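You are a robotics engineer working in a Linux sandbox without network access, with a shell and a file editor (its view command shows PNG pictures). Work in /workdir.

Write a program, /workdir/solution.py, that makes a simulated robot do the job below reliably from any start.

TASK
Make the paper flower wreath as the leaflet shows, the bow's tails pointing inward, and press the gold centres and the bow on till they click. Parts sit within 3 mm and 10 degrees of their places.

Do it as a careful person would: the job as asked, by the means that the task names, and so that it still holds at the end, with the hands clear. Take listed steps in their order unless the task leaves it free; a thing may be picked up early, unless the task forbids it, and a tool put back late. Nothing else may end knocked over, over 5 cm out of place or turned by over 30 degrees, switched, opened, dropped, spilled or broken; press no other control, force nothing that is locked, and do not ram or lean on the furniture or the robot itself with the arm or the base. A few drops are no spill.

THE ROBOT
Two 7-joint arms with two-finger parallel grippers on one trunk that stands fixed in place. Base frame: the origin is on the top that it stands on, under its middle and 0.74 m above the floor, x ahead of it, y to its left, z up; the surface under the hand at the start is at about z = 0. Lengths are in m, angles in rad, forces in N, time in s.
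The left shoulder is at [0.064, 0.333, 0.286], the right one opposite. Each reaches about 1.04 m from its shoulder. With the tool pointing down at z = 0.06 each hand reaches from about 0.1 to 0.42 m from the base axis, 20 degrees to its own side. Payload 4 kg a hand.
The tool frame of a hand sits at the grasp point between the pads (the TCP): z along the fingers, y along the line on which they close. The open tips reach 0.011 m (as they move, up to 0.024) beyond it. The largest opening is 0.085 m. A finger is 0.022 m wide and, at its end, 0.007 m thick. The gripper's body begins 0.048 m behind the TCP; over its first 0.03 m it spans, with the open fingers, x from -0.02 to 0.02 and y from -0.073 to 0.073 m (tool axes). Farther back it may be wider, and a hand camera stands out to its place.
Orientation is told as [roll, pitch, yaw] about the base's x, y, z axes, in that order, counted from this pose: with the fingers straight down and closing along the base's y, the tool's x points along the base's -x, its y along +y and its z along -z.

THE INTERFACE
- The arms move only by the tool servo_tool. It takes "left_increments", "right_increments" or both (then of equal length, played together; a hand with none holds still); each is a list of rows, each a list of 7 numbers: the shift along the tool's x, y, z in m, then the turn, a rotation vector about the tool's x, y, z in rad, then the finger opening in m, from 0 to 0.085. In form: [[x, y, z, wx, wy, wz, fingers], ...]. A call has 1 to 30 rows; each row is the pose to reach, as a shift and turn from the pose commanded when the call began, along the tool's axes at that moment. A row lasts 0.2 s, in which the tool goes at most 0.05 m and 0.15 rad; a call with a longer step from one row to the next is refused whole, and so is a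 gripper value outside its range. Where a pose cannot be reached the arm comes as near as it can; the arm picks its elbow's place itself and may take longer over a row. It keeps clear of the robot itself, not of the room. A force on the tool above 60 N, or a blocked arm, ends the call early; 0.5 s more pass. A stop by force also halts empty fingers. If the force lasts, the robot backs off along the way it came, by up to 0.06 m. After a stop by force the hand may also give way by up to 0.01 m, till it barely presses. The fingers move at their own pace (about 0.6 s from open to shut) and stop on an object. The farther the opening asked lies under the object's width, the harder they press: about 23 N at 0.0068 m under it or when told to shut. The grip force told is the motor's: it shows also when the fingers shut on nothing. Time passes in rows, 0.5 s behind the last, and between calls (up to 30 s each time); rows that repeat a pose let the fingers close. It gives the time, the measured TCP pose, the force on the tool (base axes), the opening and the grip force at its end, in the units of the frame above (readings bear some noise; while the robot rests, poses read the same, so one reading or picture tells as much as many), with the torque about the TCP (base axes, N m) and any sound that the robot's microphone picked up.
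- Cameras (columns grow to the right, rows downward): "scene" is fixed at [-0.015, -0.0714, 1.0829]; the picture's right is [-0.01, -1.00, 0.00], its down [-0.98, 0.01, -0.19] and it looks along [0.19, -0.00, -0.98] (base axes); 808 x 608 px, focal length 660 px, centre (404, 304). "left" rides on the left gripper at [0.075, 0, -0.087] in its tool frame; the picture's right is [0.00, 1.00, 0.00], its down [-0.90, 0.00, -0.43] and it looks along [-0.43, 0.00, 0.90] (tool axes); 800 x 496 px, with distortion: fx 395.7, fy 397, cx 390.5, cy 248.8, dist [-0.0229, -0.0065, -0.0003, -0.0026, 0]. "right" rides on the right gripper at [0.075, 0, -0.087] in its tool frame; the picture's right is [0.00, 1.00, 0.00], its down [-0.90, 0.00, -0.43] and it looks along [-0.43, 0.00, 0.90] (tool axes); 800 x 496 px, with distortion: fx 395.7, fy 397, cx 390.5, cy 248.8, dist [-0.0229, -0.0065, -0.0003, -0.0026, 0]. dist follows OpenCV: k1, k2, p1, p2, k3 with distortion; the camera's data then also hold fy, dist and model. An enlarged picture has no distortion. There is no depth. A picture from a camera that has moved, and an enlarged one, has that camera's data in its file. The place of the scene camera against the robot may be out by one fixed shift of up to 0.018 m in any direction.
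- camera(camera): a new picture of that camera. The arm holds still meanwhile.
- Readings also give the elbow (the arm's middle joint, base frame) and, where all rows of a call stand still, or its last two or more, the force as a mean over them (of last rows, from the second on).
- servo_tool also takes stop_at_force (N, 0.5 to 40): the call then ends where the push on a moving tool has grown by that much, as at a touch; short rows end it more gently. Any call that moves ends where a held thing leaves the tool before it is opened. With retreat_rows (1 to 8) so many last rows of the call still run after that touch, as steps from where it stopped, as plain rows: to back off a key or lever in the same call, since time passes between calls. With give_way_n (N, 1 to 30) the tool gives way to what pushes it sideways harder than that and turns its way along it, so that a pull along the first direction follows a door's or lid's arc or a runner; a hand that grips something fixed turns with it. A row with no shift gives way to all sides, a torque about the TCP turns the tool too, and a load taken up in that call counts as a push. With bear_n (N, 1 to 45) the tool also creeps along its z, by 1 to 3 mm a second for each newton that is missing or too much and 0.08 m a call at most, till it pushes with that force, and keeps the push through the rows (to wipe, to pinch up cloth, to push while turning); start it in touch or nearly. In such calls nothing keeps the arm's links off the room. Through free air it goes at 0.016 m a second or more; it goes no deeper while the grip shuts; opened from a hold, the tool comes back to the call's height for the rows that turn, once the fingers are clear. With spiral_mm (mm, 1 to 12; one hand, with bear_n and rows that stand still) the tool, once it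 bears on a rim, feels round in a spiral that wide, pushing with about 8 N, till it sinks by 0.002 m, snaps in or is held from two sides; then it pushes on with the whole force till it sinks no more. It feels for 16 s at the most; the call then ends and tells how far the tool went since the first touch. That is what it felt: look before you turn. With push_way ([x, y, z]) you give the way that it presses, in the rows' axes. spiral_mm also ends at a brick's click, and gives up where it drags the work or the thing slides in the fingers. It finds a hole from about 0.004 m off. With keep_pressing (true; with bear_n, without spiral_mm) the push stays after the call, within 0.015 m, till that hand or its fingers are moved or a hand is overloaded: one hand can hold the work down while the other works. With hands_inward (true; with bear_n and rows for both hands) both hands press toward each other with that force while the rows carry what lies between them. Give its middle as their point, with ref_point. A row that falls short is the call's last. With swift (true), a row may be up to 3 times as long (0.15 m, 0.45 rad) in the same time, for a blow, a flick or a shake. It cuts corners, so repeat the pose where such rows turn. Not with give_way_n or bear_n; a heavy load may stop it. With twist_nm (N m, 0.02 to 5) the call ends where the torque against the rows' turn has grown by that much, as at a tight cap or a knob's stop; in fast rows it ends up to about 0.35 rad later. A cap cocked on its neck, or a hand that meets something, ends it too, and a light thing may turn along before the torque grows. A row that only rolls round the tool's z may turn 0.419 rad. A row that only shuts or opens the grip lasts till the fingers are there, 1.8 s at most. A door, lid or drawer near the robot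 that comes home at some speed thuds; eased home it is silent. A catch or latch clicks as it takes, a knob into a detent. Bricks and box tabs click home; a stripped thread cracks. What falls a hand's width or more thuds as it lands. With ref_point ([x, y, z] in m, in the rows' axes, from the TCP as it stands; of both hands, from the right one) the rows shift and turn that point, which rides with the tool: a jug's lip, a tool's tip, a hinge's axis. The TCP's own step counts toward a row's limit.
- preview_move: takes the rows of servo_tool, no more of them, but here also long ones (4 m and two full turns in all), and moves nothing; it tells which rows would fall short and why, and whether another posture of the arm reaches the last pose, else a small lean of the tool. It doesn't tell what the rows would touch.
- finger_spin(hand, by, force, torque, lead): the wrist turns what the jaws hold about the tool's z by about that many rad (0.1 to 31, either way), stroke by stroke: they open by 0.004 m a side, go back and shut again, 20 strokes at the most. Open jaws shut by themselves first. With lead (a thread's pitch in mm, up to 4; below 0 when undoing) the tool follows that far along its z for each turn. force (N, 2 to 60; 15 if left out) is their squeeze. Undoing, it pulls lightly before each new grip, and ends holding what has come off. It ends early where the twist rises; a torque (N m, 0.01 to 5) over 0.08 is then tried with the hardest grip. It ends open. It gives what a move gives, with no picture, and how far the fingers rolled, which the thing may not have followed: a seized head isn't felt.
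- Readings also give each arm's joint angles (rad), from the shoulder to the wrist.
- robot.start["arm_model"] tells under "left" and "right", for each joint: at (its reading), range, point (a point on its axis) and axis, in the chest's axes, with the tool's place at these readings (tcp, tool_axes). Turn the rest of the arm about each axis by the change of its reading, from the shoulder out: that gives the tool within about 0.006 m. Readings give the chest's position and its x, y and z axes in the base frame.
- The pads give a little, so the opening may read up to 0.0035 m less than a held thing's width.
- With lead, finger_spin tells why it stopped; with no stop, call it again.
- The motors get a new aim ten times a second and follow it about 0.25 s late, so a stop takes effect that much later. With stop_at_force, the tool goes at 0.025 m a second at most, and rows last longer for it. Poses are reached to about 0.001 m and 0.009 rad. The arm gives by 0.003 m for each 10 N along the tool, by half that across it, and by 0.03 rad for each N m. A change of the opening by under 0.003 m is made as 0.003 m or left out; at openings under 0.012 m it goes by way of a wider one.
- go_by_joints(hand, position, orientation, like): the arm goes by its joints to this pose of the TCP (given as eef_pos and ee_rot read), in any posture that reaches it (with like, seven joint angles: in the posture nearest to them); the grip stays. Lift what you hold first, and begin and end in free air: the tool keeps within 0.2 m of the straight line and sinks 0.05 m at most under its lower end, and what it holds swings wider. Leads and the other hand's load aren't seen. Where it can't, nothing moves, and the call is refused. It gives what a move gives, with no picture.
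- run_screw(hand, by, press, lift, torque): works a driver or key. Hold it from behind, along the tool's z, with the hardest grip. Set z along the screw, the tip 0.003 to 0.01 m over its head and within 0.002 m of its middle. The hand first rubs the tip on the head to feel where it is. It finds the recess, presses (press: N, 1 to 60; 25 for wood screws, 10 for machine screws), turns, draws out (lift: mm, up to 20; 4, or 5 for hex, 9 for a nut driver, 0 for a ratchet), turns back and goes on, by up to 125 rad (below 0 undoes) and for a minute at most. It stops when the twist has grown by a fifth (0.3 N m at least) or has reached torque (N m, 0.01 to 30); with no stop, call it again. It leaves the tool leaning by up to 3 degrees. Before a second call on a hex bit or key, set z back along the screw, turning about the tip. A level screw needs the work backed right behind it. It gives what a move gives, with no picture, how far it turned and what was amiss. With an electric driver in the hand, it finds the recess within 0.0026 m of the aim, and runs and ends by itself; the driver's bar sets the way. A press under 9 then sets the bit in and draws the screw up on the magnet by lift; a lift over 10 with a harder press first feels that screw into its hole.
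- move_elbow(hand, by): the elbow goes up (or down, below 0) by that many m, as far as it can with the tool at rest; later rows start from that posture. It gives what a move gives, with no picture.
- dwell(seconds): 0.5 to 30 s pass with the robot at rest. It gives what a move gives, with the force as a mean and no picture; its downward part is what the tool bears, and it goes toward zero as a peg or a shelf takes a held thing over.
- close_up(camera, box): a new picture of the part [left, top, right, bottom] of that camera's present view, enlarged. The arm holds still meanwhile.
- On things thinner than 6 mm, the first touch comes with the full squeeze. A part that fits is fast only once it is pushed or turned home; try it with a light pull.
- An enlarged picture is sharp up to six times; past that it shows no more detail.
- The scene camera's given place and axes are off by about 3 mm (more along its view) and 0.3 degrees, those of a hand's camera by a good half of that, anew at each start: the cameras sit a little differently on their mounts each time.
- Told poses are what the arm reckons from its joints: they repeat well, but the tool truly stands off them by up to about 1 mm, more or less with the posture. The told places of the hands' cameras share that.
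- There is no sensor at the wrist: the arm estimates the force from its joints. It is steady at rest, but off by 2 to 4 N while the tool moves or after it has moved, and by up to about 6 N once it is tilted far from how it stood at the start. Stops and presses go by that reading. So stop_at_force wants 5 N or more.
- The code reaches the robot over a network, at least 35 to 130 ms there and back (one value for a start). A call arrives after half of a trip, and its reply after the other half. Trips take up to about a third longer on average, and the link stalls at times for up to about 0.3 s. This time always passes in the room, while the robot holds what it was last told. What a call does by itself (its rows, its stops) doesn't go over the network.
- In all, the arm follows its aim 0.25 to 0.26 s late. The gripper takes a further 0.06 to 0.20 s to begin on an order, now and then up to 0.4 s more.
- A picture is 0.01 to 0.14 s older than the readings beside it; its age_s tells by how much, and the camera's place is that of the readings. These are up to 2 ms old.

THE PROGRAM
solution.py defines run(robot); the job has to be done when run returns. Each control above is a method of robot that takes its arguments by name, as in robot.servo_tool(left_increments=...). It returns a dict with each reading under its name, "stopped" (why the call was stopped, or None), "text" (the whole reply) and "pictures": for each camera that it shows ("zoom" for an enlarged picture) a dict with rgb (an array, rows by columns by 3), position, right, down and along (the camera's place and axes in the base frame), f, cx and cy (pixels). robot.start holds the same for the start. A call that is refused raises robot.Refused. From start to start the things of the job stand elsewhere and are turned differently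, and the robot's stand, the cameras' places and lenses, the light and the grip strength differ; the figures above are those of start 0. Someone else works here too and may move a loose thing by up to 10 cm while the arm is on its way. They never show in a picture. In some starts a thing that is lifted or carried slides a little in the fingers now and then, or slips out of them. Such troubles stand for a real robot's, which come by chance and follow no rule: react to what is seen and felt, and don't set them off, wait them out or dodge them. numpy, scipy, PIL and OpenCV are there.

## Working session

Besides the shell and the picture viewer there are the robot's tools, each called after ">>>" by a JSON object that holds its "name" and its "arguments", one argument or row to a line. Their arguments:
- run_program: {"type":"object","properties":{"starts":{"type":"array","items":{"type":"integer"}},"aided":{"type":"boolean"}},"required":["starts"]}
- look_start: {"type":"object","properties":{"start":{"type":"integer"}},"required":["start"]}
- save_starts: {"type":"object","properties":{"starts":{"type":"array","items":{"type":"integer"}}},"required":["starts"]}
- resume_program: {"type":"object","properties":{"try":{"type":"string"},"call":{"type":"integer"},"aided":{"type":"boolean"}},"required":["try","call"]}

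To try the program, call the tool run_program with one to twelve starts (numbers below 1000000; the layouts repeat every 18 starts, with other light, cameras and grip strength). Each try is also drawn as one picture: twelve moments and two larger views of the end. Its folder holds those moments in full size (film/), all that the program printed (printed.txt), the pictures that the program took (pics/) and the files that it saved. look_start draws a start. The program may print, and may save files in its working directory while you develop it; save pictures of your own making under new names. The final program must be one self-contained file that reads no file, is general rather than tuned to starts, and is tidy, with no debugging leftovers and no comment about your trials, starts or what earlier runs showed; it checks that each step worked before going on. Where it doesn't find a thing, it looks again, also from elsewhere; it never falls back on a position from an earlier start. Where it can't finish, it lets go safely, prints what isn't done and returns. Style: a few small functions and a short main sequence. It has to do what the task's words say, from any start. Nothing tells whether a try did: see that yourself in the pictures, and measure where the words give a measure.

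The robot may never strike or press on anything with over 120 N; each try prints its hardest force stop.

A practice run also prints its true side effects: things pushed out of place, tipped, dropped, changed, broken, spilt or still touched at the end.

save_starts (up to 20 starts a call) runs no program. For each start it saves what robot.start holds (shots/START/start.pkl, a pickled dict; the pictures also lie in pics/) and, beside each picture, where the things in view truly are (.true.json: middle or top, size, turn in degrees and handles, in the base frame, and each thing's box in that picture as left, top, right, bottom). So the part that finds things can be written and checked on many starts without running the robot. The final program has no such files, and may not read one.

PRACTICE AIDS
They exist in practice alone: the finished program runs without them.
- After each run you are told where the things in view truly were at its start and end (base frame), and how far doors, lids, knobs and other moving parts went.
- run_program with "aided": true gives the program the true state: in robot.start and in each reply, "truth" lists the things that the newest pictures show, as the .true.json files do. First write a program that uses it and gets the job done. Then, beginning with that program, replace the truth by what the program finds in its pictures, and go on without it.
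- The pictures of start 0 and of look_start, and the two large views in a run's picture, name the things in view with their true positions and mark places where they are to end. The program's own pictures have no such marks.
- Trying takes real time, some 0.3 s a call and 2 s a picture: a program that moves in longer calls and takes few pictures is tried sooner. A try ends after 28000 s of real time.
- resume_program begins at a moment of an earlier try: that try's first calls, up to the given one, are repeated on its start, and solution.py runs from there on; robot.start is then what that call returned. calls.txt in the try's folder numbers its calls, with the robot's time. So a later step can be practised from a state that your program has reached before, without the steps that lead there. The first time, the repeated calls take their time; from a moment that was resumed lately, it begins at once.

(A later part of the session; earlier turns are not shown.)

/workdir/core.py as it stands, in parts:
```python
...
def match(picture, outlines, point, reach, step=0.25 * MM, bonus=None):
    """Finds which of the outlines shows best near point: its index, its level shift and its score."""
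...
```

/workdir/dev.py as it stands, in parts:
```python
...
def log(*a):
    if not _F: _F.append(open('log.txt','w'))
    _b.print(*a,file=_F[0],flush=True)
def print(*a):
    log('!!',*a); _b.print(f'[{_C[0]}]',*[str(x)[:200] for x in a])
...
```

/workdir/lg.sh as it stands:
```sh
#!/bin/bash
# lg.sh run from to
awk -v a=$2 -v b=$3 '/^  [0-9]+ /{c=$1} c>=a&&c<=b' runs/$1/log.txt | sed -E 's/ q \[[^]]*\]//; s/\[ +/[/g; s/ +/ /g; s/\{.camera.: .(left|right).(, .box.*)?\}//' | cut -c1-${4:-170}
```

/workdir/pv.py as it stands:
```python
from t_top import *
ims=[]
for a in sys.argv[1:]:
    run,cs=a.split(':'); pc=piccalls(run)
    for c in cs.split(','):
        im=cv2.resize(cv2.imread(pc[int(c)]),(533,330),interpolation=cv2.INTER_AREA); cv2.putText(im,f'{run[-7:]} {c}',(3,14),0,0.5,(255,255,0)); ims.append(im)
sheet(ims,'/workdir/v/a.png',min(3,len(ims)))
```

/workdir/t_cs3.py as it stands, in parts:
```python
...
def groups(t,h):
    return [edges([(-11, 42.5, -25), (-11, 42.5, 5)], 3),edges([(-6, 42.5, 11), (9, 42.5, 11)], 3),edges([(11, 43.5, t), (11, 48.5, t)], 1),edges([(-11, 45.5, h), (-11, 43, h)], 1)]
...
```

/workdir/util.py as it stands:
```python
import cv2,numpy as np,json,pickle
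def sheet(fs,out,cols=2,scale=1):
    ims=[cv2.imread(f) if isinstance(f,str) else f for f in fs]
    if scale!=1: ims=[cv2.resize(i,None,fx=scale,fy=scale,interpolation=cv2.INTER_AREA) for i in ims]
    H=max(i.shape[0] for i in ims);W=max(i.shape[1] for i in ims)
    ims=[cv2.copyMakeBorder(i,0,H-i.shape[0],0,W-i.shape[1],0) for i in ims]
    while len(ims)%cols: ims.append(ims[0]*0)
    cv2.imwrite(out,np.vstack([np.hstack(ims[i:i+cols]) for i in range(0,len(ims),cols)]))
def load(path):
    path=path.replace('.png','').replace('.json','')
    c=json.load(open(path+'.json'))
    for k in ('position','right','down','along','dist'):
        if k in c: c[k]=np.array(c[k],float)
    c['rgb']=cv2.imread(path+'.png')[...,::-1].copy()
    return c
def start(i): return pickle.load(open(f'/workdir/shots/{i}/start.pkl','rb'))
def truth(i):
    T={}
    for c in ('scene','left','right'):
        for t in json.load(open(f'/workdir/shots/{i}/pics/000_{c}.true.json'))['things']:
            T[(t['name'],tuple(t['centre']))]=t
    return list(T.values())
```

```bash
cd /workdir && echo 21; ./lg.sh 022_start21 148 172 200 | grep -v "rough"; echo 26;  ./lg.sh 022_start26 146 160 200 | grep -v rough
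```

```text
21
 148 close_up 
 exact (269.0,-20.1,11.3) yaw 8.1 tilt 0.3 1.0
=== STEP ('small', 'white', 'white') ['resm340,-134', 'pubo94,89', 'blsm361,208', 'goce369,309', 'goce360,-197', 'goce352,356', 'whsm416,337', 'whla253,97']
 149 t252 se l [269.4 -20.3 75.1] [1.2 0. -172.5] w 42.0 g 0.1 F [-0.6, -0.5, 0.6] 
 150 t255 go l [330. 256.3 109.9] [0.1 0.1 -76.3] w 42.0 g 0.1 F [0.3, -1.0, -0.4] 
 151 t257 go l [415.5 336.8 74.9] [-0.2 0. -60.2] w 42.0 g 0.0 F [-0.1, -1.3, -0.7] 
 way left cost 1.2 clear [20.274 74.87 228.017] width 0.0316 direct True
 152 camera 
 153 close_up 
 exact (415.5,336.4,-0.7) yaw 0.4 tilt 0.5 1.0
 154 t259 se l [415.8 336.5 44.6] [-0.1 0.1 -59.8] w 42.0 g 0.1 F [-0.7, -0.9, 0.1] 
 155 t261 se l [415.4 336.8 25. ] [-0.1 0.1 -59.8] w 42.0 g 0.0 F [-1.3, -1.4, -0.2] 
 156 t263 se l [415.4 336.8 25. ] [-0.1 0.1 -59.8] w 31.2 g 10.6 F [-1.2, -1.4, -0.3] 
 157 t264 se l [415.5 336.3 74.6] [0. 0. -59.8] w 31.2 g 10.5 F [-1.0, 0.5, 0.0] 
 158 t267 go l [301.9 188.6 109.6] [0. 0.1 -59.8] w 31.2 g 10.0 F [0.6, 0.9, 0.0] 
 159 t269 go l [258. 67.6 74.9] [0.2 0.2 -82.8] w 27.6 g 0.1 F [0.6, -0.9, 1.0] {'stopped': 'stopped (left hand): the held thing left the tool; the commanded pose is now the measured one', 'stopped (l
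!! Trouble with the white small: the part left the fingers.
 160 camera {'camera': 'scene'}
 161 t272 go l [257.7 68.3 240.4] [0.2 -0.2 -89.8] w 27.6 g 0.1 F [0.9, -3.0, -1.6] 
 way left cost 0.2 clear [224.764 124.726 184.197] 
 162 camera 
 163 t274 se l [257.8 68.1 240. ] [0.1 -0.1 -89.8] w 41.6 g 0.1 F [1.0, -3.0, -1.9] 
 164 t277 go l [252.1 67.8 74.7] [-0.1 -0.1 -98.9] w 41.6 g 0.1 F [0.8, -0.6, -1.2] 
 way left cost 4.5 clear [122.439 139.643 120.281] width 0.0316 direct True
 165 camera 
 166 close_up 
 exact (252.6,69.6,-0.7) yaw 20.3 tilt 14.4 0.0
!! Trouble with the white small: it is not where it was seen.
 167 camera {'camera': 'scene'}
 168 t281 go l [251.8 68.2 240.1] [0. 0.2 -120.2] w 41.6 g 0.0 F [0.3, -1.6, 0.2] 
 way left cost 0.2 clear [227.73 124.472 181.079] 
 169 camera 
 170 t284 go l [252. 68.6 74.7] [0.1 0.2 -99.1] w 41.6 g 0.1 F [-0.6, -1.3, 0.4] 
 way left cost 4.5 clear [122.497 139.604 120.409] width 0.0316 direct True
 171 camera 
 172 close_up 
 exact (251.6,69.7,2.1) yaw 22.5 tilt 10.7 0.0
!! Trouble with the white small: it is not where it was seen.
26
 146 t228 se l [360.1 328.4 420.2] [0.1 -0.1 -179.9] w 41.2 g 0.0 F [2.8, -0.6, -0.1] 
 147 t230 go l [415. 268.8 233.1] [-0.6 -0.2 165.1] w 41.2 g 0.1 F [1.3, -0.1, -0.4] 
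 148 t232 go l [364.5 223.6 74.5] [-0.3 -0.1 149.9] w 41.2 g 0.0 F [3.3, 0.0, -0.1] 
 way left cost 0.5 clear [138.333 64.955 224.145] width 0.0316 direct True
 149 camera 
 150 close_up 
 exact (367.2,226.8,-0.2) yaw 29.8 tilt 0.3 1.0
 151 t234 se l [366.7 226.5 45.1] [-0.3 -0.1 150. ] w 41.2 g 0.0 F [0.3, 1.3, 0.9] 
 152 t237 se l [366.9 226.6 25.5] [-0.3 -0.1 150. ] w 41.2 g 0.0 F [1.9, -0.8, 0.3] 
 153 t238 se l [366.9 226.5 25.5] [-0.3 -0.1 149.9] w 31.1 g 9.1 F [2.0, -0.7, 0.3] 
 154 t240 se l [367.3 226.5 75.1] [0.1 -0.1 149.9] w 31.1 g 9.7 F [2.1, -0.2, -0.5] 
 155 t243 go l [305.5 -44.6 75.3] [-0.4 0. 89.2] w 31.1 g 9.9 F [2.4, -0.3, 0.4] 
 way left cost 0.2 clear [146.974 88.092 161.586] 
 156 close_up 
 peg [305.685 -88.773 24.5 ] [307.369 -88.083 24.5 ]
 157 close_up 
 exact (305.7,-44.6,49.8) yaw -30.9 tilt 1.0 1.0
 slid 0.4 hold (0.0,-0.0,-25.5) yaw -120.2 tilt 1.3
 158 t244 se l [306.6 -88. 74.7] [-1. -0.4 89.3] w 31.1 g 9.6 F [2.1, 0.8, 0.0] 
 159 t246 se l [306.6 -88.7 54.9] [-1. -0.4 89.3] w 28.3 g 0.1 F [2.2, -0.4, 0.3] {'stopped': 'stopped in row 4 (left hand): the held thing left the tool; the commanded pose is now the measured one', 
!! Trouble with the white small: the part left the fingers.
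 160 t247 se l [306.8 -88.5 74.9] [-1. -0.4 89.3] w 28.3 g 0.1 F [2.9, -0.3, -1.1] 
```

```bash
cd /workdir && ./lg.sh 022_start28 1 75 160 | grep -E "way|STEP|ring|leaflet|!!"; python pv.py 022_start21:165,166,221 022_start26:162 022_start28:8,10 2>&1 | tail -1
```

```text
 way left cost 0.2 clear [192.764 230.782 213.835] 
 way left cost 0.0 clear [184.503 224.096 226.912] 
 ring (369.1,235.4,0.0) yaw -133.5 tilt 0.0 0.88799435
leaflet (480.0,138.0,0.0) yaw -44.0 tilt 0.0 1.1121011
=== STEP ('leaf', 'green', 'white') ['rela583,380', 'resm167,218', 'blsm682,402', 'goce206,265', 'goce80,248', 'whsm510,305', 'whla199,46']
 way left cost 0.2 clear [212.585 253.336 240.02 ] 
 way left cost 0.2 clear [154.641 171.78 260.673] width 0.0507 direct True
 way left cost 0.1 clear [120.919 253.297 200.348] 
=== STEP ('leaf', 'green', 'red') ['rela583,380', 'resm167,218', 'blsm682,402', 'goce206,265', 'goce80,248', 'whsm510,305', 'whla199,46', 'grle180,350']
 way right cost 6.4 clear [273.891 106.092 32.06 ] width 0.057 direct False
 way right cost 1.9 clear [64.054 81.084 104.704] 
 way right cost 4.1 clear [47.376 78.464 113.664] width 0.0507 direct False
 way right cost 0.2 clear [47.522 78.395 114.162] 
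 way right cost 4.0 clear [47.376 78.464 113.664] width 0.0507 direct False
 way right cost 0.2 clear [47.345 78.429 114.157] 
KeyError: 221
```

```bash
cd /workdir && ./lg.sh 022_start21 219 240 200 | grep -v "rough" | cut -c1-140; python pv.py 022_start21:162,165,166 022_start26:162,165 2>&1 | tail -1; ls runs/022_start21/ | head -5; cat t_plan.py t_top.py
```

```text
 219 camera 
 220 close_up 
 exact (251.1,68.9,2.2) yaw 17.2 tilt 22.7 0.93
 221 t345 go l [259.7 63.6 74.7] [-21.7 6.7 -104.1] w 41.6 g 0.0 F [-0.3, -0.8, -0.3] 
 way left cost 4.4 clear [99.551 145.5 141.008] width 0.0316 direct True
 222 camera 
 223 close_up 
 exact (251.3,68.8,2.1) yaw 17.2 tilt 22.8 1.0
 224 t347 se l [259.5 63.9 45.5] [-21.7 6.7 -104.1] w 41.6 g 0.0 F [0.6, -0.5, -0.3] 
 225 t349 se l [261.1 63.3 30.7] [-21.3 6.7 -104. ] w 41.6 g 0.0 F [-0.2, 0.8, 1.2] {'stopped': "stopped in row 8 (left hand): the force on 
!! Trouble with the white small: the fingers met something.
 226 t351 se l [261.5 63.3 74.4] [-21.3 6.6 -104. ] w 41.6 g 0.1 F [-1.3, 0.1, -1.4] 
 227 t352 go l [259.9 64.1 75.2] [-21.8 6.4 -104. ] w 41.6 g 0.1 F [-1.0, -0.2, -1.3] 
 way left cost 4.3 clear [99.237 145.51 141.26 ] width 0.0316 direct True
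 228 camera 
 229 close_up 
 exact (251.3,69.0,2.2) yaw 17.2 tilt 22.8 1.0
 230 t354 se l [259.2 64.3 45.6] [-21.8 6.5 -104. ] w 41.6 g 0.1 F [0.4, -0.7, -0.2] 
 231 t357 se l [261. 63.9 30.8] [-21.4 6.3 -103.9] w 41.6 g 0.1 F [-1.4, -1.6, 2.5] {'stopped': "stopped in row 8 (left hand): the force on 
!! Trouble with the white small: the fingers met something.
 232 t359 se l [261.7 63.9 74.4] [-21.4 6.4 -103.9] w 41.6 g 0.1 F [-0.5, 0.8, -3.2] 
 233 t360 go l [259.6 64. 75.2] [-21.6 6.9 -103.9] w 41.6 g 0.0 F [0.5, 0.5, -1.8] 
 way left cost 4.3 clear [99.304 145.485 141.296] width 0.0316 direct True
 234 camera 
 235 close_up 
 exact (251.3,68.8,2.3) yaw 17.2 tilt 22.8 1.0
 236 t362 se l [259.5 63.9 46.1] [-21.6 6.8 -103.9] w 41.6 g 0.0 F [-0.8, -0.6, 0.5] 
 237 t364 se l [262.6 63.2 28.7] [-21.2 6.8 -103.8] w 42.4 g 1.6 F [2.6, 0.9, 5.9] 
 238 t366 se l [260.8 63.3 29.4] [-21.6 6.7 -104. ] w 28.0 g 1.8 F [1.0, 0.0, 8.7] 
 239 t368 se l [260. 63.7 75. ] [-21.8 6.9 -104. ] w 27.2 g 0.1 F [0.3, 0.1, -1.8] 
!! Trouble with the white small: the part left the fingers.
 240 camera {'camera': 'scene'}
KeyError: 162
calls.txt
d0010_ring.jpg
d0016_close100.jpg
d0022_peg.jpg
d0023_close100.jpg
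import sys,time,io,contextlib
from util import *
exec(open('core.py').read())
np.set_printoptions(precision=3,suppress=True,linewidth=200)
NM={'leaf rosette':('leaf','green'),'gold flower centre':('centre','gold'),'purple paper bow':('bow','purple')}
for a in ('large','small'):
    for c in FLOWERS: NM[f'{a} {c} flower']=(a,c)
class Fake:
    class Refused(Exception): pass
    def __init__(s,i):
        s.start=start(i); s.r={k:v for k,v in s.start.items() if k not in('pictures',)}; s.ch={k:Chain(s.start,k) for k in('left','right')}; s.n=0; s.t=0; s.log=[]
    def set(s,side,q):
        T=s.ch[side].forward(q[None])[2][0]; s.r[side+'_joint angles']=q; s.r[side+'_eef_pos']=T[:3,3]; s.r[side+'_ee_rot']=Rotation.from_matrix((T@FINGERS_DOWN)[:3,:3]).as_euler('xyz'); return dict(s.r,heard='snap')
    def go_by_joints(s,hand,position,orientation,like):
        s.n+=1; s.t+=0.7+np.abs(np.array(like)-s.r[hand+'_joint angles']).max()/0.3; return s.set(hand,np.array(like))
    def servo_tool(s,stop_at_force=None,**k):
        (name,rows),=k.items(); side=name.split('_')[0]; q=np.array(s.r[side+'_joint angles']); T=s.ch[side].forward(q[None])[2][0]
        D=pose(rows[-1][:3]); D[:3,:3]=Rotation.from_rotvec(rows[-1][3:6]).as_matrix()
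        q2,ok=s.ch[side].inverse((T@D)[None],q[None]); s.t+=0.5+0.2*len(rows)
        if not ok[0]: s.log.append(f'servo limit {side} {q2[0]}')
        s.r[side+'_grip_width']=max(rows[-1][6],s.held.get(side,0)); return s.set(side,q2[0])
    held={}
def sim(i,seed=None,verbose=False):
    global gauge,find_peg
    rb=Fake(i); T=truth(i); arms=[Arm(rb,'left'),Arm(rb,'right')]
    t=[t for t in T if 'leaflet' in t['name']][0];y=np.radians(t['yaw']+90);foot=np.array(t['centre'][:2])-0.0965*np.array([np.cos(y),np.sin(y)])
    tb=Table(rb,Room(arms,pose((*foot,0),y))); r=[t for t in T if 'ring' in t['name']][0]
    tb.ring=pose((*r['centre'][:2],0),r['yaw']*DEG); tb.seen[:]=length(TABLE-tb.ring[:3,3])<0.45
    for t in T:
        if t['name'] in NM:
            F=pose((*t['centre'][:2],0),t['yaw']*DEG)
            if 'bow' in t['name']: F=F@pose((0,0.008,0))
            tb.parts.append(Part(*NM[t['name']],F))
    if seed is not None:
        g=np.random.default_rng(seed)
        for p in tb.parts:
            for _ in range(20):
                q=p.place+[*g.uniform(-.07,.07,2),0]
                if tb.space(q,p)>p.shape.radius+0.01 and length(q-tb.ring[:3,3])>0.1 and tb.room.free(q).min()>0.03 and min(length((q-a.chain.shoulder)[:2]) for a in arms)>0.09 and length(q)>0.1: p.frame=pose(q,g.uniform(0,7)); break
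    tb.measure=lambda a,p:None; tb.forget=lambda p:None; tb.room.withdraw(); Arm.look=lambda *a:None
    gauge=lambda arm,shape,guess,*a:guess
    find_peg=lambda p,g,r:g
    out=[]
    _go=tb.room.go
    def go(ways):
        w=_go(ways); cc=tb.room.clearance(w.arm,w.joints,w.opening,tb.room.other(w.arm).spheres())[:,:3].min(0); c=cc.min(); cn='LWR'[cc.argmin()]
        if isinstance(w.choice,tuple):
            rb.held[w.arm.side]=w.choice[0].width; tl=tilt_of(w.arm.tool)/DEG
            out.append(f'{w.arm.side[0]}{"" if w.choice[2] else "*"}'+(f' t{tl:.0f}' if tl>1 else '')+(f' j{w.joints[0,2]:.1f}' if abs(w.joints[0,2])>.1 else '')+(f' {cn}{c*1e3:.0f}' if c<0.015 else '')+(f' ${w.cost:.0f}' if w.cost>7 else ''))
        elif c<0.015: out.append(f'({cn}{c*1e3:.0f})')
        return w
    tb.room.go=go
    out.append(str([tb.room.rests[a][[0,6]].round(1).tolist() for a in arms]));t0=time.time(); tb.view(tb.ring[:3,3],arms); res=[]
    for st in STEPS:
        if not any((p.kind,p.colour)==st[:2] for p in tb.parts): continue
        out.append('|')
        f=io.StringIO()
        with contextlib.redirect_stdout(f):
            try: mount(tb,*st); ok=True
            except Setback: ok=False
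        if f.getvalue(): out.append(f'!{set(f.getvalue().splitlines())}'+('' if ok else f' FAILED {[p.place for p in tb.parts if (p.kind,p.colour)==st[:2]]}'))
        if not ok:
            if any(a.load for a in arms):
                out.append('HELD')
                for a in arms: a.load=None
            else: tb.parts.remove(min([p for p in tb.parts if (p.kind,p.colour)==st[:2]],key=lambda p:length(p.place-peg_tip(tb.ring,st[2]))))
    print(i,f'cpu {time.time()-t0:.0f} swings {rb.n} t {rb.t:.0f}',' '.join(out),rb.log[:2] or '',flush=True)
if __name__=='__main__':
    for a in sys.argv[1:]:
        sim(*map(int,a.split(':')))
import sys,re,glob
from util import *
exec(open('core.py').read())
def state(run,call):
    """joints and widths at a call, from the log"""
    s=start(int(run.split('start')[1])%18); st={k:(np.array(s[k+'_joint angles']),0.085) for k in('left','right')}
    for l in open(f'runs/{run}/log.txt'):
        m=re.match(r'  (\d+) t\d+ \w\w (\w) .* w ([\d.]+) g .* q \[([^]]*)\]',l)
        if m and int(m[1])<=call: st['left' if m[2]=='l' else 'right']=(np.array(m[4].split(),float),float(m[3])/1e3)
        m=re.match(r'leaflet \(([-\d.]+),([-\d.]+),.*yaw ([-\d.]+)',l)
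        if m: L=pose((float(m[1])/1e3,float(m[2])/1e3,0),float(m[3])*DEG)
    sp=[MAST]
    for k,(q,w) in st.items(): c=Chain(s,k); sp+=[c.spheres(q[None],w)[0],c.column]
    return L,np.concatenate(sp)
def piccalls(run):
    calls=[int(m[1]) for l in open(f'runs/{run}/log.txt') if (m:=re.match(r'  (\d+) (camera|close_up) ',l))]
    fs=sorted(f for f in glob.glob(f'runs/{run}/pics/*.png') if '/000_' not in f); fs.sort(key=lambda f:int(f.split('/')[-1].split('_')[0])); return dict(zip(calls,fs))
def pic(run,call): return Picture.of(load(piccalls(run)[call]))
COL={'green':(0,255,0),'gold':(0,255,255),'purple':(255,0,255),'red':(0,0,255),'blue':(255,128,0),'white':(255,255,255)}
def show(run,call):
    L,sp=state(run,call); p=pic(run,call); masks,shown=top_view(p,L,sp)
    im=cv2.remap(np.clip(np.exp(p.log)-8,0,255).astype(np.uint8)[...,::-1].copy(),p.project(TABLE).astype(np.float32),None,cv2.INTER_LINEAR)
    im[~shown]//=3
    for k,m in masks.items(): im[m&~(cv2.erode(m.astype('u1'),np.ones((3,3)))>0)]=COL[k]
    for k,c,pl in find_blobs(masks,shown): cv2.circle(im,tuple(int(v) for v in cell_of(pl)[::-1]),22,(0,128,255),1)
    im=im[::-1,::-1][40:,100:700].copy(); cv2.putText(im,f'{run} {call}',(3,14),0,0.5,(255,255,0)); return im
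if __name__=='__main__':
    sheet([show(*a.split(':')[:1],int(a.split(':')[1])) for a in sys.argv[1:]],'v/a.png',3)
```

View /workdir/v/a.png

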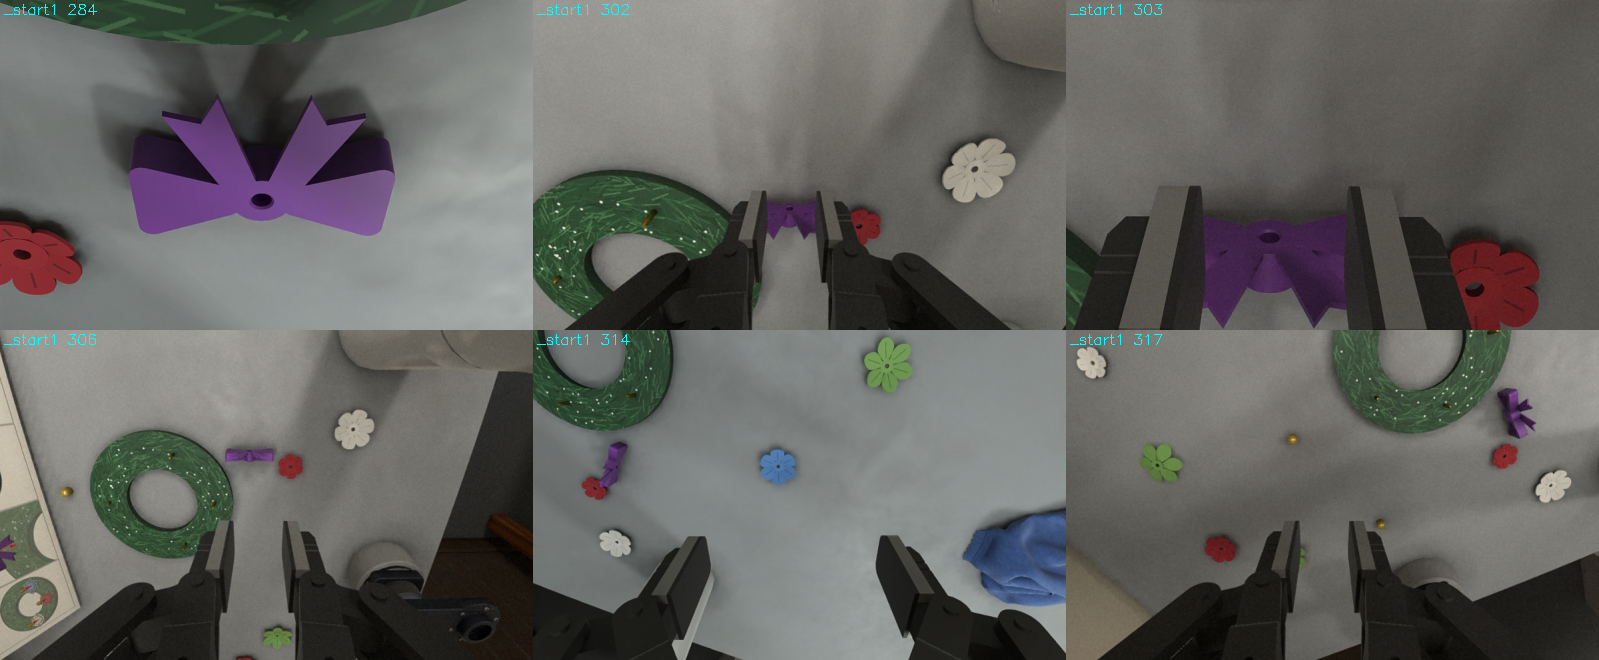

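```bash
cd /workdir && ls runs/022_start21/pics | wc -l; ls runs/022_start21/pics | head -8; ls runs/022_start21/pics | tail -5;  ls runs/022_start21 | sed -n 30,80p | tr '\n' ' '; grep -cE "^  [0-9]+ (camera|close_up)" runs/022_start21/log.txt; cat util.py
```

```text
220
000_left.json
000_left.png
000_right.json
000_right.png
000_scene.json
000_scene.png
006_scene.json
006_scene.png
286_left.png
288_left.json
288_left.png
289_zoom.json
289_zoom.png
d0119_close100.jpg d0122_close98.jpg d0125_close100.jpg d0132_close100.jpg d0138_peg.jpg d0139_close100.jpg d0142_close100.jpg d0145_close100.jpg d0148_close100.jpg d0153_close100.jpg d0166_close0.jpg d0172_close0.jpg d0178_close0.jpg d0184_close0.jpg d0190_close0.jpg d0196_close0.jpg d0202_close0.jpg d0208_close0.jpg d0214_close0.jpg d0220_close93.jpg d0223_close100.jpg d0229_close100.jpg d0235_close100.jpg d0246_close0.jpg d0252_close0.jpg d0258_close0.jpg film film.png log.txt pics printed.txt solution.py tv0004.pkl tv0007.pkl tv0009.pkl tv0012.pkl tv0015.pkl tv0038.pkl tv0062.pkl tv0085.pkl tv0108.pkl tv0131.pkl tv0152.pkl tv0160.pkl tv0162.pkl tv0165.pkl tv0167.pkl tv0169.pkl tv0171.pkl tv0173.pkl tv0175.pkl 107
import cv2,numpy as np,json,pickle
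def sheet(fs,out,cols=2,scale=1):
    ims=[cv2.imread(f) if isinstance(f,str) else f for f in fs]
    if scale!=1: ims=[cv2.resize(i,None,fx=scale,fy=scale,interpolation=cv2.INTER_AREA) for i in ims]
    H=max(i.shape[0] for i in ims);W=max(i.shape[1] for i in ims)
    ims=[cv2.copyMakeBorder(i,0,H-i.shape[0],0,W-i.shape[1],0) for i in ims]
    while len(ims)%cols: ims.append(ims[0]*0)
    cv2.imwrite(out,np.vstack([np.hstack(ims[i:i+cols]) for i in range(0,len(ims),cols)]))
def load(path):
    path=path.replace('.png','').replace('.json','')
    c=json.load(open(path+'.json'))
    for k in ('position','right','down','along','dist'):
        if k in c: c[k]=np.array(c[k],float)
    c['rgb']=cv2.imread(path+'.png')[...,::-1].copy()
    return c
def start(i): return pickle.load(open(f'/workdir/shots/{i}/start.pkl','rb'))
def truth(i):
    T={}
    for c in ('scene','left','right'):
        for t in json.load(open(f'/workdir/shots/{i}/pics/000_{c}.true.json'))['things']:
            T[(t['name'],tuple(t['centre']))]=t
    return list(T.values())
```

```bash
cd /workdir && ./lg.sh 022_start26 160 166 100; python pv.py 022_start21:162,165,166,223 022_start26:163 2>&1 | tail -1
```

```text
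 160 t247 se l [306.8 -88.5 74.9] [-1. -0.4 89.3] w 28.3 g 0.1 F [2.9, -0.3, -1.1] 
 161 camera {'camera': 'scene'}
 162 t250 go l [307.9 -89.9 240.6] [-0.2 0.2 89.8] w 28.3 g 0.1 F [1.0, -0.5, -1.8] 
 way left cost 0.1 clear [244.856 82.683 172.487] 
 163 camera 
 164 t254 go l [359.3 328.9 420.6] [0. 0.2 -180. ] w 28.3 g 0.0 F [3.3, -2.0, 0.3] 
 165 t256 go r [307.6 -253.9 240. ] [0.2 -0.2 -179.9] w 53.2 g 0.1 F [1.2, 0.7, 1.6] 
 way right cost 0.2 clear [231.633 121.437 165.911] 
 166 camera 
```

View /workdir/v/a.png

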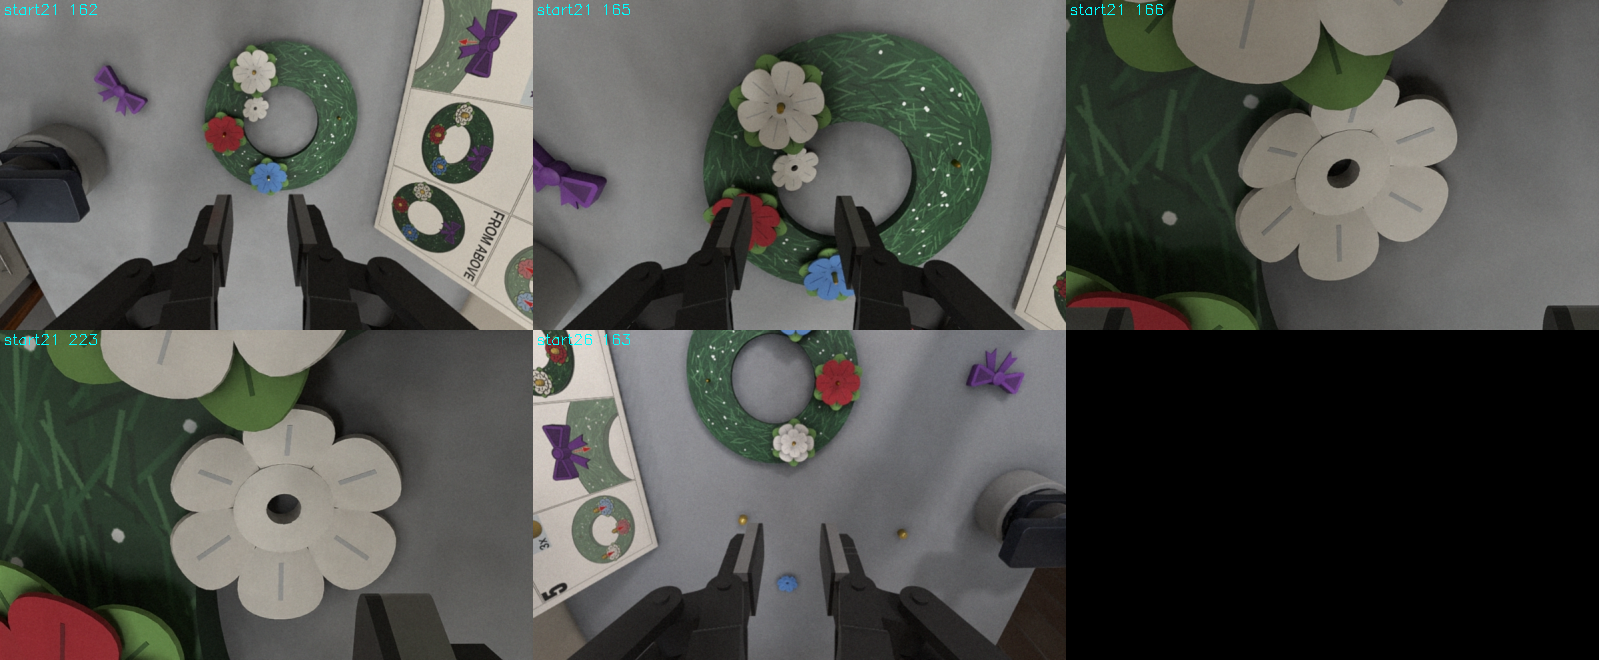

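```bash
cd /workdir && python - <<'EOF'
import glob,re,collections
import numpy as np
D=collections.defaultdict(list)
for f in sorted(glob.glob('runs/01[0-2]_*/log.txt')+glob.glob('runs/022_*/log.txt')):
    kind=None;n=0
    for l in open(f):
        if m:=re.match(r"=== STEP \('(\w+)', '(\w+)'",l): kind=m[1]; col=m[2]; n=0
        if m:=re.match(r'  (\d+) ',l): c=int(m[1])
        if m:=re.match(r'\s+slid ([\d.]+) hold \(([-\d.]+),([-\d.]+),([-\d.]+)\) yaw ([-\d.]+) tilt ([\d.]+)',l):
            D[kind].append((*map(float,m.groups()),n,f[5:-8],c)); n+=1
for k,v in D.items():
    a=np.array([x[:6] for x in v]); print(k,len(v),'slid pct',np.percentile(a[:,0],[50,90,99]).round(1),'z',np.percentile(a[:,3],[1,50,99]).round(1),'tilt',np.percentile(a[:,5],[50,90,99]).round(1))
    for x in v:
        if x[0]>1.5 or x[5]>4: print('   ',x)
EOF
```

```text
leaf 291 slid pct [0.4 0.9 2.4] z [-25.9 -24.6 -21.7] tilt [ 0.9  5.7 10.1]
    (1.3, -0.1, 1.3, -23.7, 120.2, 5.3, 0, '012_start11', 24)
    (0.3, 0.2, 1.3, -23.7, 120.1, 5.2, 1, '012_start11', 27)
    (0.2, 0.3, 1.4, -23.6, 120.1, 5.2, 2, '012_start11', 30)
    (1.8, -1.4, -1.1, -24.5, 2.0, 1.0, 0, '012_start15', 66)
    (3.3, -0.7, 0.4, -28.1, -179.7, 0.7, 0, '012_start16', 37)
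    (2.2, -0.2, -1.5, -23.2, -120.3, 5.7, 0, '012_start7', 24)
    (0.9, 0.1, -0.8, -22.8, -120.2, 5.6, 1, '012_start7', 27)
    (0.3, 0.0, -1.1, -22.9, -120.2, 5.6, 2, '012_start7', 30)
    (2.0, 0.2, -0.9, -23.3, 179.8, 6.0, 0, '012_start9', 44)
    (0.4, 0.2, -1.3, -23.4, -180.0, 5.9, 1, '012_start9', 47)
    (0.3, 0.3, -1.2, -23.1, 180.0, 5.9, 2, '012_start9', 50)
    (2.6, 0.0, -1.2, -22.7, -179.9, 7.8, 0, '012_start9', 64)
    (0.4, -0.3, -1.1, -22.4, -180.0, 7.9, 1, '012_start9', 67)
    (0.4, 0.2, -1.1, -22.3, -180.0, 7.8, 2, '012_start9', 70)
    (1.9, 1.8, -0.7, -24.7, -179.6, 1.0, 0, '022_start22', 49)
    (2.3, -1.9, 1.0, -25.3, 119.2, 2.1, 0, '022_start23', 35)
    (2.3, 0.5, -1.1, -22.4, -59.6, 8.3, 1, '022_start23', 60)
    (0.2, 0.6, -1.1, -22.5, -59.7, 8.4, 2, '022_start23', 63)
    (1.8, -1.5, 1.0, -25.2, 120.6, 1.4, 0, '022_start23', 95)
    (2.4, -0.3, -1.1, -22.1, 179.6, 7.4, 0, '022_start26', 61)
    (0.4, -0.6, -0.8, -22.2, 179.6, 7.4, 1, '022_start26', 64)
    (0.4, -0.7, -0.9, -21.8, 179.7, 7.6, 2, '022_start26', 67)
    (0.4, -0.5, -0.7, -22.1, 179.6, 7.4, 3, '022_start26', 71)
    (0.5, -0.3, -1.1, -22.2, 179.6, 7.4, 4, '022_start26', 74)
    (0.4, -0.5, -1.2, -22.5, 179.6, 7.4, 5, '022_start26', 77)
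    (1.8, 0.1, -1.7, -23.7, -120.2, 8.1, 0, '022_start28', 24)
    (0.2, 0.2, -1.8, -23.9, -120.2, 8.1, 1, '022_start28', 27)
    (0.4, -0.1, -1.5, -23.8, -120.2, 8.1, 2, '022_start28', 30)
    (2.0, -2.3, 0.6, -24.2, 178.2, 0.5, 0, '022_start29', 23)
    (4.1, -0.1, -1.2, -21.3, -120.2, 9.9, 0, '022_start29', 45)
    (0.7, -0.5, -1.5, -21.7, -120.1, 10.0, 1, '022_start29', 48)
    (0.3, -0.3, -1.6, -22.0, -120.1, 10.0, 2, '022_start29', 51)
    (0.7, 0.3, -1.8, -21.8, -120.1, 10.2, 3, '022_start29', 55)
    (0.7, -0.4, -1.5, -21.9, -120.1, 10.1, 4, '022_start29', 58)
    (0.3, -0.4, -1.2, -21.9, -120.1, 10.1, 5, '022_start29', 61)
    (0.6, -0.5, -1.7, -21.6, -120.1, 10.1, 6, '022_start29', 65)
    (0.5, -0.2, -1.6, -21.9, -120.1, 10.1, 7, '022_start29', 68)
    (0.4, -0.3, -1.7, -21.5, -120.0, 10.1, 8, '022_start29', 71)
    (1.9, -0.1, -0.7, -23.1, -120.0, 7.3, 9, '022_start29', 88)
    (0.4, -0.1, -1.0, -22.8, -120.0, 7.3, 10, '022_start29', 91)
    (0.4, -0.2, -1.1, -23.2, -120.0, 7.3, 11, '022_start29', 94)
large 252 slid pct [0.5 0.9 1.5] z [-25.6 -24.9 -24.3] tilt [1.  1.5 1.8]
    (1.6, -0.3, 1.2, -24.5, -179.3, 1.4, 0, '022_start23', 166)
    (1.7, 0.2, -1.5, -24.8, -179.2, 1.7, 0, '022_start24', 144)
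small 226 slid pct [0.5 0.9 1.6] z [-26.7 -25.2 -24.6] tilt [1.4 2.2 5.3]
    (1.6, 0.1, 1.2, -25.3, 119.9, 2.8, 0, '012_start11', 229)
    (1.3, -0.6, 0.1, -26.9, 120.1, 6.2, 0, '012_start5', 190)
    (0.7, -0.0, 0.5, -26.8, 119.9, 6.1, 1, '012_start5', 193)
    (0.5, -0.3, 0.0, -26.9, 120.0, 6.1, 2, '012_start5', 196)
    (1.7, -1.4, 0.9, -25.2, 180.0, 2.4, 0, '012_start8', 194)
    (1.7, -0.8, 0.9, -24.5, -179.8, 1.5, 0, '022_start19', 181)
centre 225 slid pct [0.4 1.  1.3] z [-29.7 -29.  -28.5] tilt [0.1 0.2 0.3]
bow 197 slid pct [0.7 3.  5.3] z [-30.7 -22.6 -17.7] tilt [ 2.1  3.7 27. ]
    (3.2, 1.3, -0.1, -25.7, 90.0, 2.7, 0, '010_start1', 323)
    (3.4, -0.7, 0.2, -23.0, 90.0, 1.0, 1, '010_start1', 326)
    (4.9, 2.7, 0.3, -27.2, -89.5, 2.7, 0, '010_start10', 379)
    (4.3, 0.3, -0.2, -23.6, -89.7, 0.6, 1, '010_start10', 382)
    (3.0, 1.9, -0.1, -25.1, -90.1, 2.2, 0, '010_start2', 337)
    (3.1, 0.0, -0.3, -22.6, -90.4, 0.5, 1, '010_start2', 340)
    (5.0, 3.2, 0.4, -27.0, 89.8, 3.1, 0, '010_start3', 321)
    (2.8, 1.5, 0.3, -24.7, 89.9, 1.5, 1, '010_start3', 324)
    (2.7, 2.3, 0.1, -24.1, 89.9, 3.6, 3, '010_start3', 362)
    (3.1, 0.4, 0.4, -21.6, 90.1, 1.5, 4, '010_start3', 365)
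    (2.3, 2.2, -0.1, -23.8, 90.3, 3.4, 6, '010_start3', 401)
    (2.9, 0.3, 0.5, -21.6, 89.8, 1.4, 7, '010_start3', 404)
    (2.3, 1.6, 0.4, -24.1, 90.3, 3.3, 9, '010_start3', 439)
    (3.2, -0.1, 0.3, -21.5, 89.9, 1.5, 10, '010_start3', 442)
    (5.3, 3.5, -0.4, -27.0, 89.9, 3.5, 0, '010_start4', 317)
    (3.4, 1.4, 0.3, -24.4, 89.8, 1.8, 1, '010_start4', 320)
    (6.8, 2.5, 0.3, -17.7, 90.4, 27.0, 3, '010_start4', 340)
    (0.6, 3.0, 0.5, -17.9, 89.8, 26.6, 4, '010_start4', 343)
    (0.2, 3.1, 0.3, -17.8, 89.7, 27.2, 5, '010_start4', 346)
    (0.6, 3.3, 0.6, -17.3, 89.9, 27.0, 6, '010_start4', 359)
    (0.7, 3.1, 0.2, -17.7, 89.7, 26.8, 7, '010_start4', 362)
    (0.4, 3.4, 0.3, -17.9, 89.8, 26.6, 8, '010_start4', 365)
    (1.8, 1.2, 0.8, -23.5, 90.2, 3.8, 9, '010_start4', 391)
    (2.8, -0.5, 0.9, -21.3, 90.0, 2.0, 10, '010_start4', 394)
    (2.2, 1.7, 0.6, -23.9, 90.1, 3.4, 12, '010_start4', 428)
    (3.1, 0.1, 0.8, -21.3, 90.1, 1.6, 13, '010_start4', 431)
    (3.0, -0.7, 0.8, -21.3, 89.6, 1.8, 16, '010_start4', 468)
    (2.0, 1.7, 0.5, -24.0, 90.0, 3.1, 18, '010_start4', 502)
    (2.9, -0.1, 0.8, -21.8, 90.1, 1.6, 19, '010_start4', 505)
    (4.5, 2.6, 0.4, -26.2, -90.0, 3.7, 0, '010_start6', 376)
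    (2.7, 1.2, 0.7, -24.0, -89.9, 2.0, 1, '010_start6', 379)
    (2.8, 1.0, 1.0, -21.7, -90.1, 5.1, 3, '010_start6', 401)
    (0.8, 1.1, 0.3, -21.4, -90.0, 5.1, 4, '010_start6', 404)
    (0.5, 1.5, 0.6, -21.3, -90.0, 5.0, 5, '010_start6', 407)
    (0.6, 1.0, 0.4, -21.6, -90.1, 5.2, 6, '010_start6', 423)
    (0.3, 1.2, 0.7, -21.6, -90.0, 5.0, 7, '010_start6', 426)
    (0.5, 1.2, 0.2, -21.8, -89.9, 5.1, 8, '010_start6', 429)
    (2.4, 2.1, 0.5, -23.3, -90.2, 3.8, 9, '010_start6', 458)
    (3.2, -0.2, 0.4, -21.2, -90.3, 2.1, 10, '010_start6', 461)
    (1.6, 0.9, 0.5, -24.1, -90.2, 3.6, 18, '010_start6', 536)
    (2.8, -0.8, 0.5, -21.9, -90.1, 1.7, 19, '010_start6', 539)
    (2.7, 2.0, 0.5, -24.3, -90.3, 3.8, 27, '010_start6', 615)
    (3.5, 0.1, 0.4, -21.4, -90.0, 2.1, 28, '010_start6', 618)
    (1.6, 1.4, 0.4, -23.5, -90.1, 3.9, 36, '010_start6', 694)
    (2.1, 0.3, 0.6, -21.7, -90.0, 2.1, 37, '010_start6', 697)
    (2.5, 1.6, 1.0, -23.8, -90.1, 3.9, 45, '010_start6', 773)
    (3.4, -0.1, 0.6, -20.8, -90.1, 2.1, 46, '010_start6', 776)
    (2.3, 1.1, 0.9, -24.0, -90.1, 3.7, 54, '010_start6', 852)
    (3.6, -1.0, 0.3, -21.2, -90.0, 2.0, 55, '010_start6', 855)
    (1.5, 1.2, 0.3, -23.1, -90.4, 4.1, 63, '010_start6', 930)
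    (2.2, -0.3, 0.7, -21.6, -89.7, 2.2, 64, '010_start6', 933)
    (1.8, 1.2, 0.4, -23.3, -89.5, 3.8, 72, '010_start6', 1009)
    (2.0, -0.3, 0.6, -22.0, -89.8, 2.0, 73, '010_start6', 1012)
    (2.3, 1.6, 0.8, -23.4, -89.7, 3.8, 81, '010_start6', 1088)
    (2.6, -0.1, 0.3, -21.5, -89.8, 2.1, 82, '010_start6', 1091)
    (2.0, 1.5, 0.3, -29.4, -0.3, 1.2, 0, '012_start11', 333)
    (2.5, 2.1, -0.8, -29.7, 179.9, 1.5, 0, '012_start12', 332)
    (1.9, 0.7, -0.7, -28.4, 179.9, 0.6, 1, '012_start12', 335)
    (2.0, 1.2, 0.1, -29.7, 179.8, 1.1, 0, '012_start13', 319)
    (1.7, 0.3, -0.1, -28.3, 179.7, 0.3, 1, '012_start13', 322)
    (2.2, 1.5, -0.8, -30.0, 179.7, 1.2, 0, '012_start14', 331)
    (2.4, -0.1, -0.4, -28.2, 179.8, 0.2, 1, '012_start14', 334)
    (2.0, 0.9, 0.2, -29.4, 179.5, 1.7, 0, '012_start17', 299)
    (2.1, -0.2, 0.1, -27.6, -179.9, 0.5, 1, '012_start17', 302)
    (1.6, -0.4, 0.3, -27.8, -179.9, 0.4, 1, '012_start6', 367)
    (2.4, 1.5, 0.3, -30.3, -0.1, 1.3, 0, '022_start16', 332)
    (2.2, 0.5, 0.1, -28.4, -0.1, 0.1, 1, '022_start16', 335)
    (2.1, 1.1, 0.7, -30.2, -179.9, 1.6, 0, '022_start19', 318)
    (1.6, -0.5, 0.2, -28.0, -0.1, 0.2, 1, '022_start20', 327)
    (1.6, -1.1, 0.8, -29.7, -0.3, 1.2, 0, '022_start22', 306)
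    (3.6, 2.8, 0.0, -30.7, 0.2, 2.3, 0, '022_start23', 352)
    (2.0, 1.4, -0.4, -29.9, 179.9, 1.6, 0, '022_start24', 325)
    (2.4, -0.2, -0.7, -28.1, 180.0, 0.2, 1, '022_start24', 328)
    (2.2, 0.1, 0.2, -30.6, -1.0, 2.4, 0, '022_start27', 356)
    (5.4, 2.9, 0.3, -32.5, 2.1, 1.6, 0, '022_start29', 393)
    (2.5, 1.5, 0.3, -30.4, 1.9, 0.4, 1, '022_start29', 396)
    (1.6, 1.1, 0.3, -29.2, 179.8, 1.8, 0, '022_start7', 319)
    (1.7, 0.0, 0.6, -27.9, -180.0, 0.7, 1, '022_start7', 322)
```

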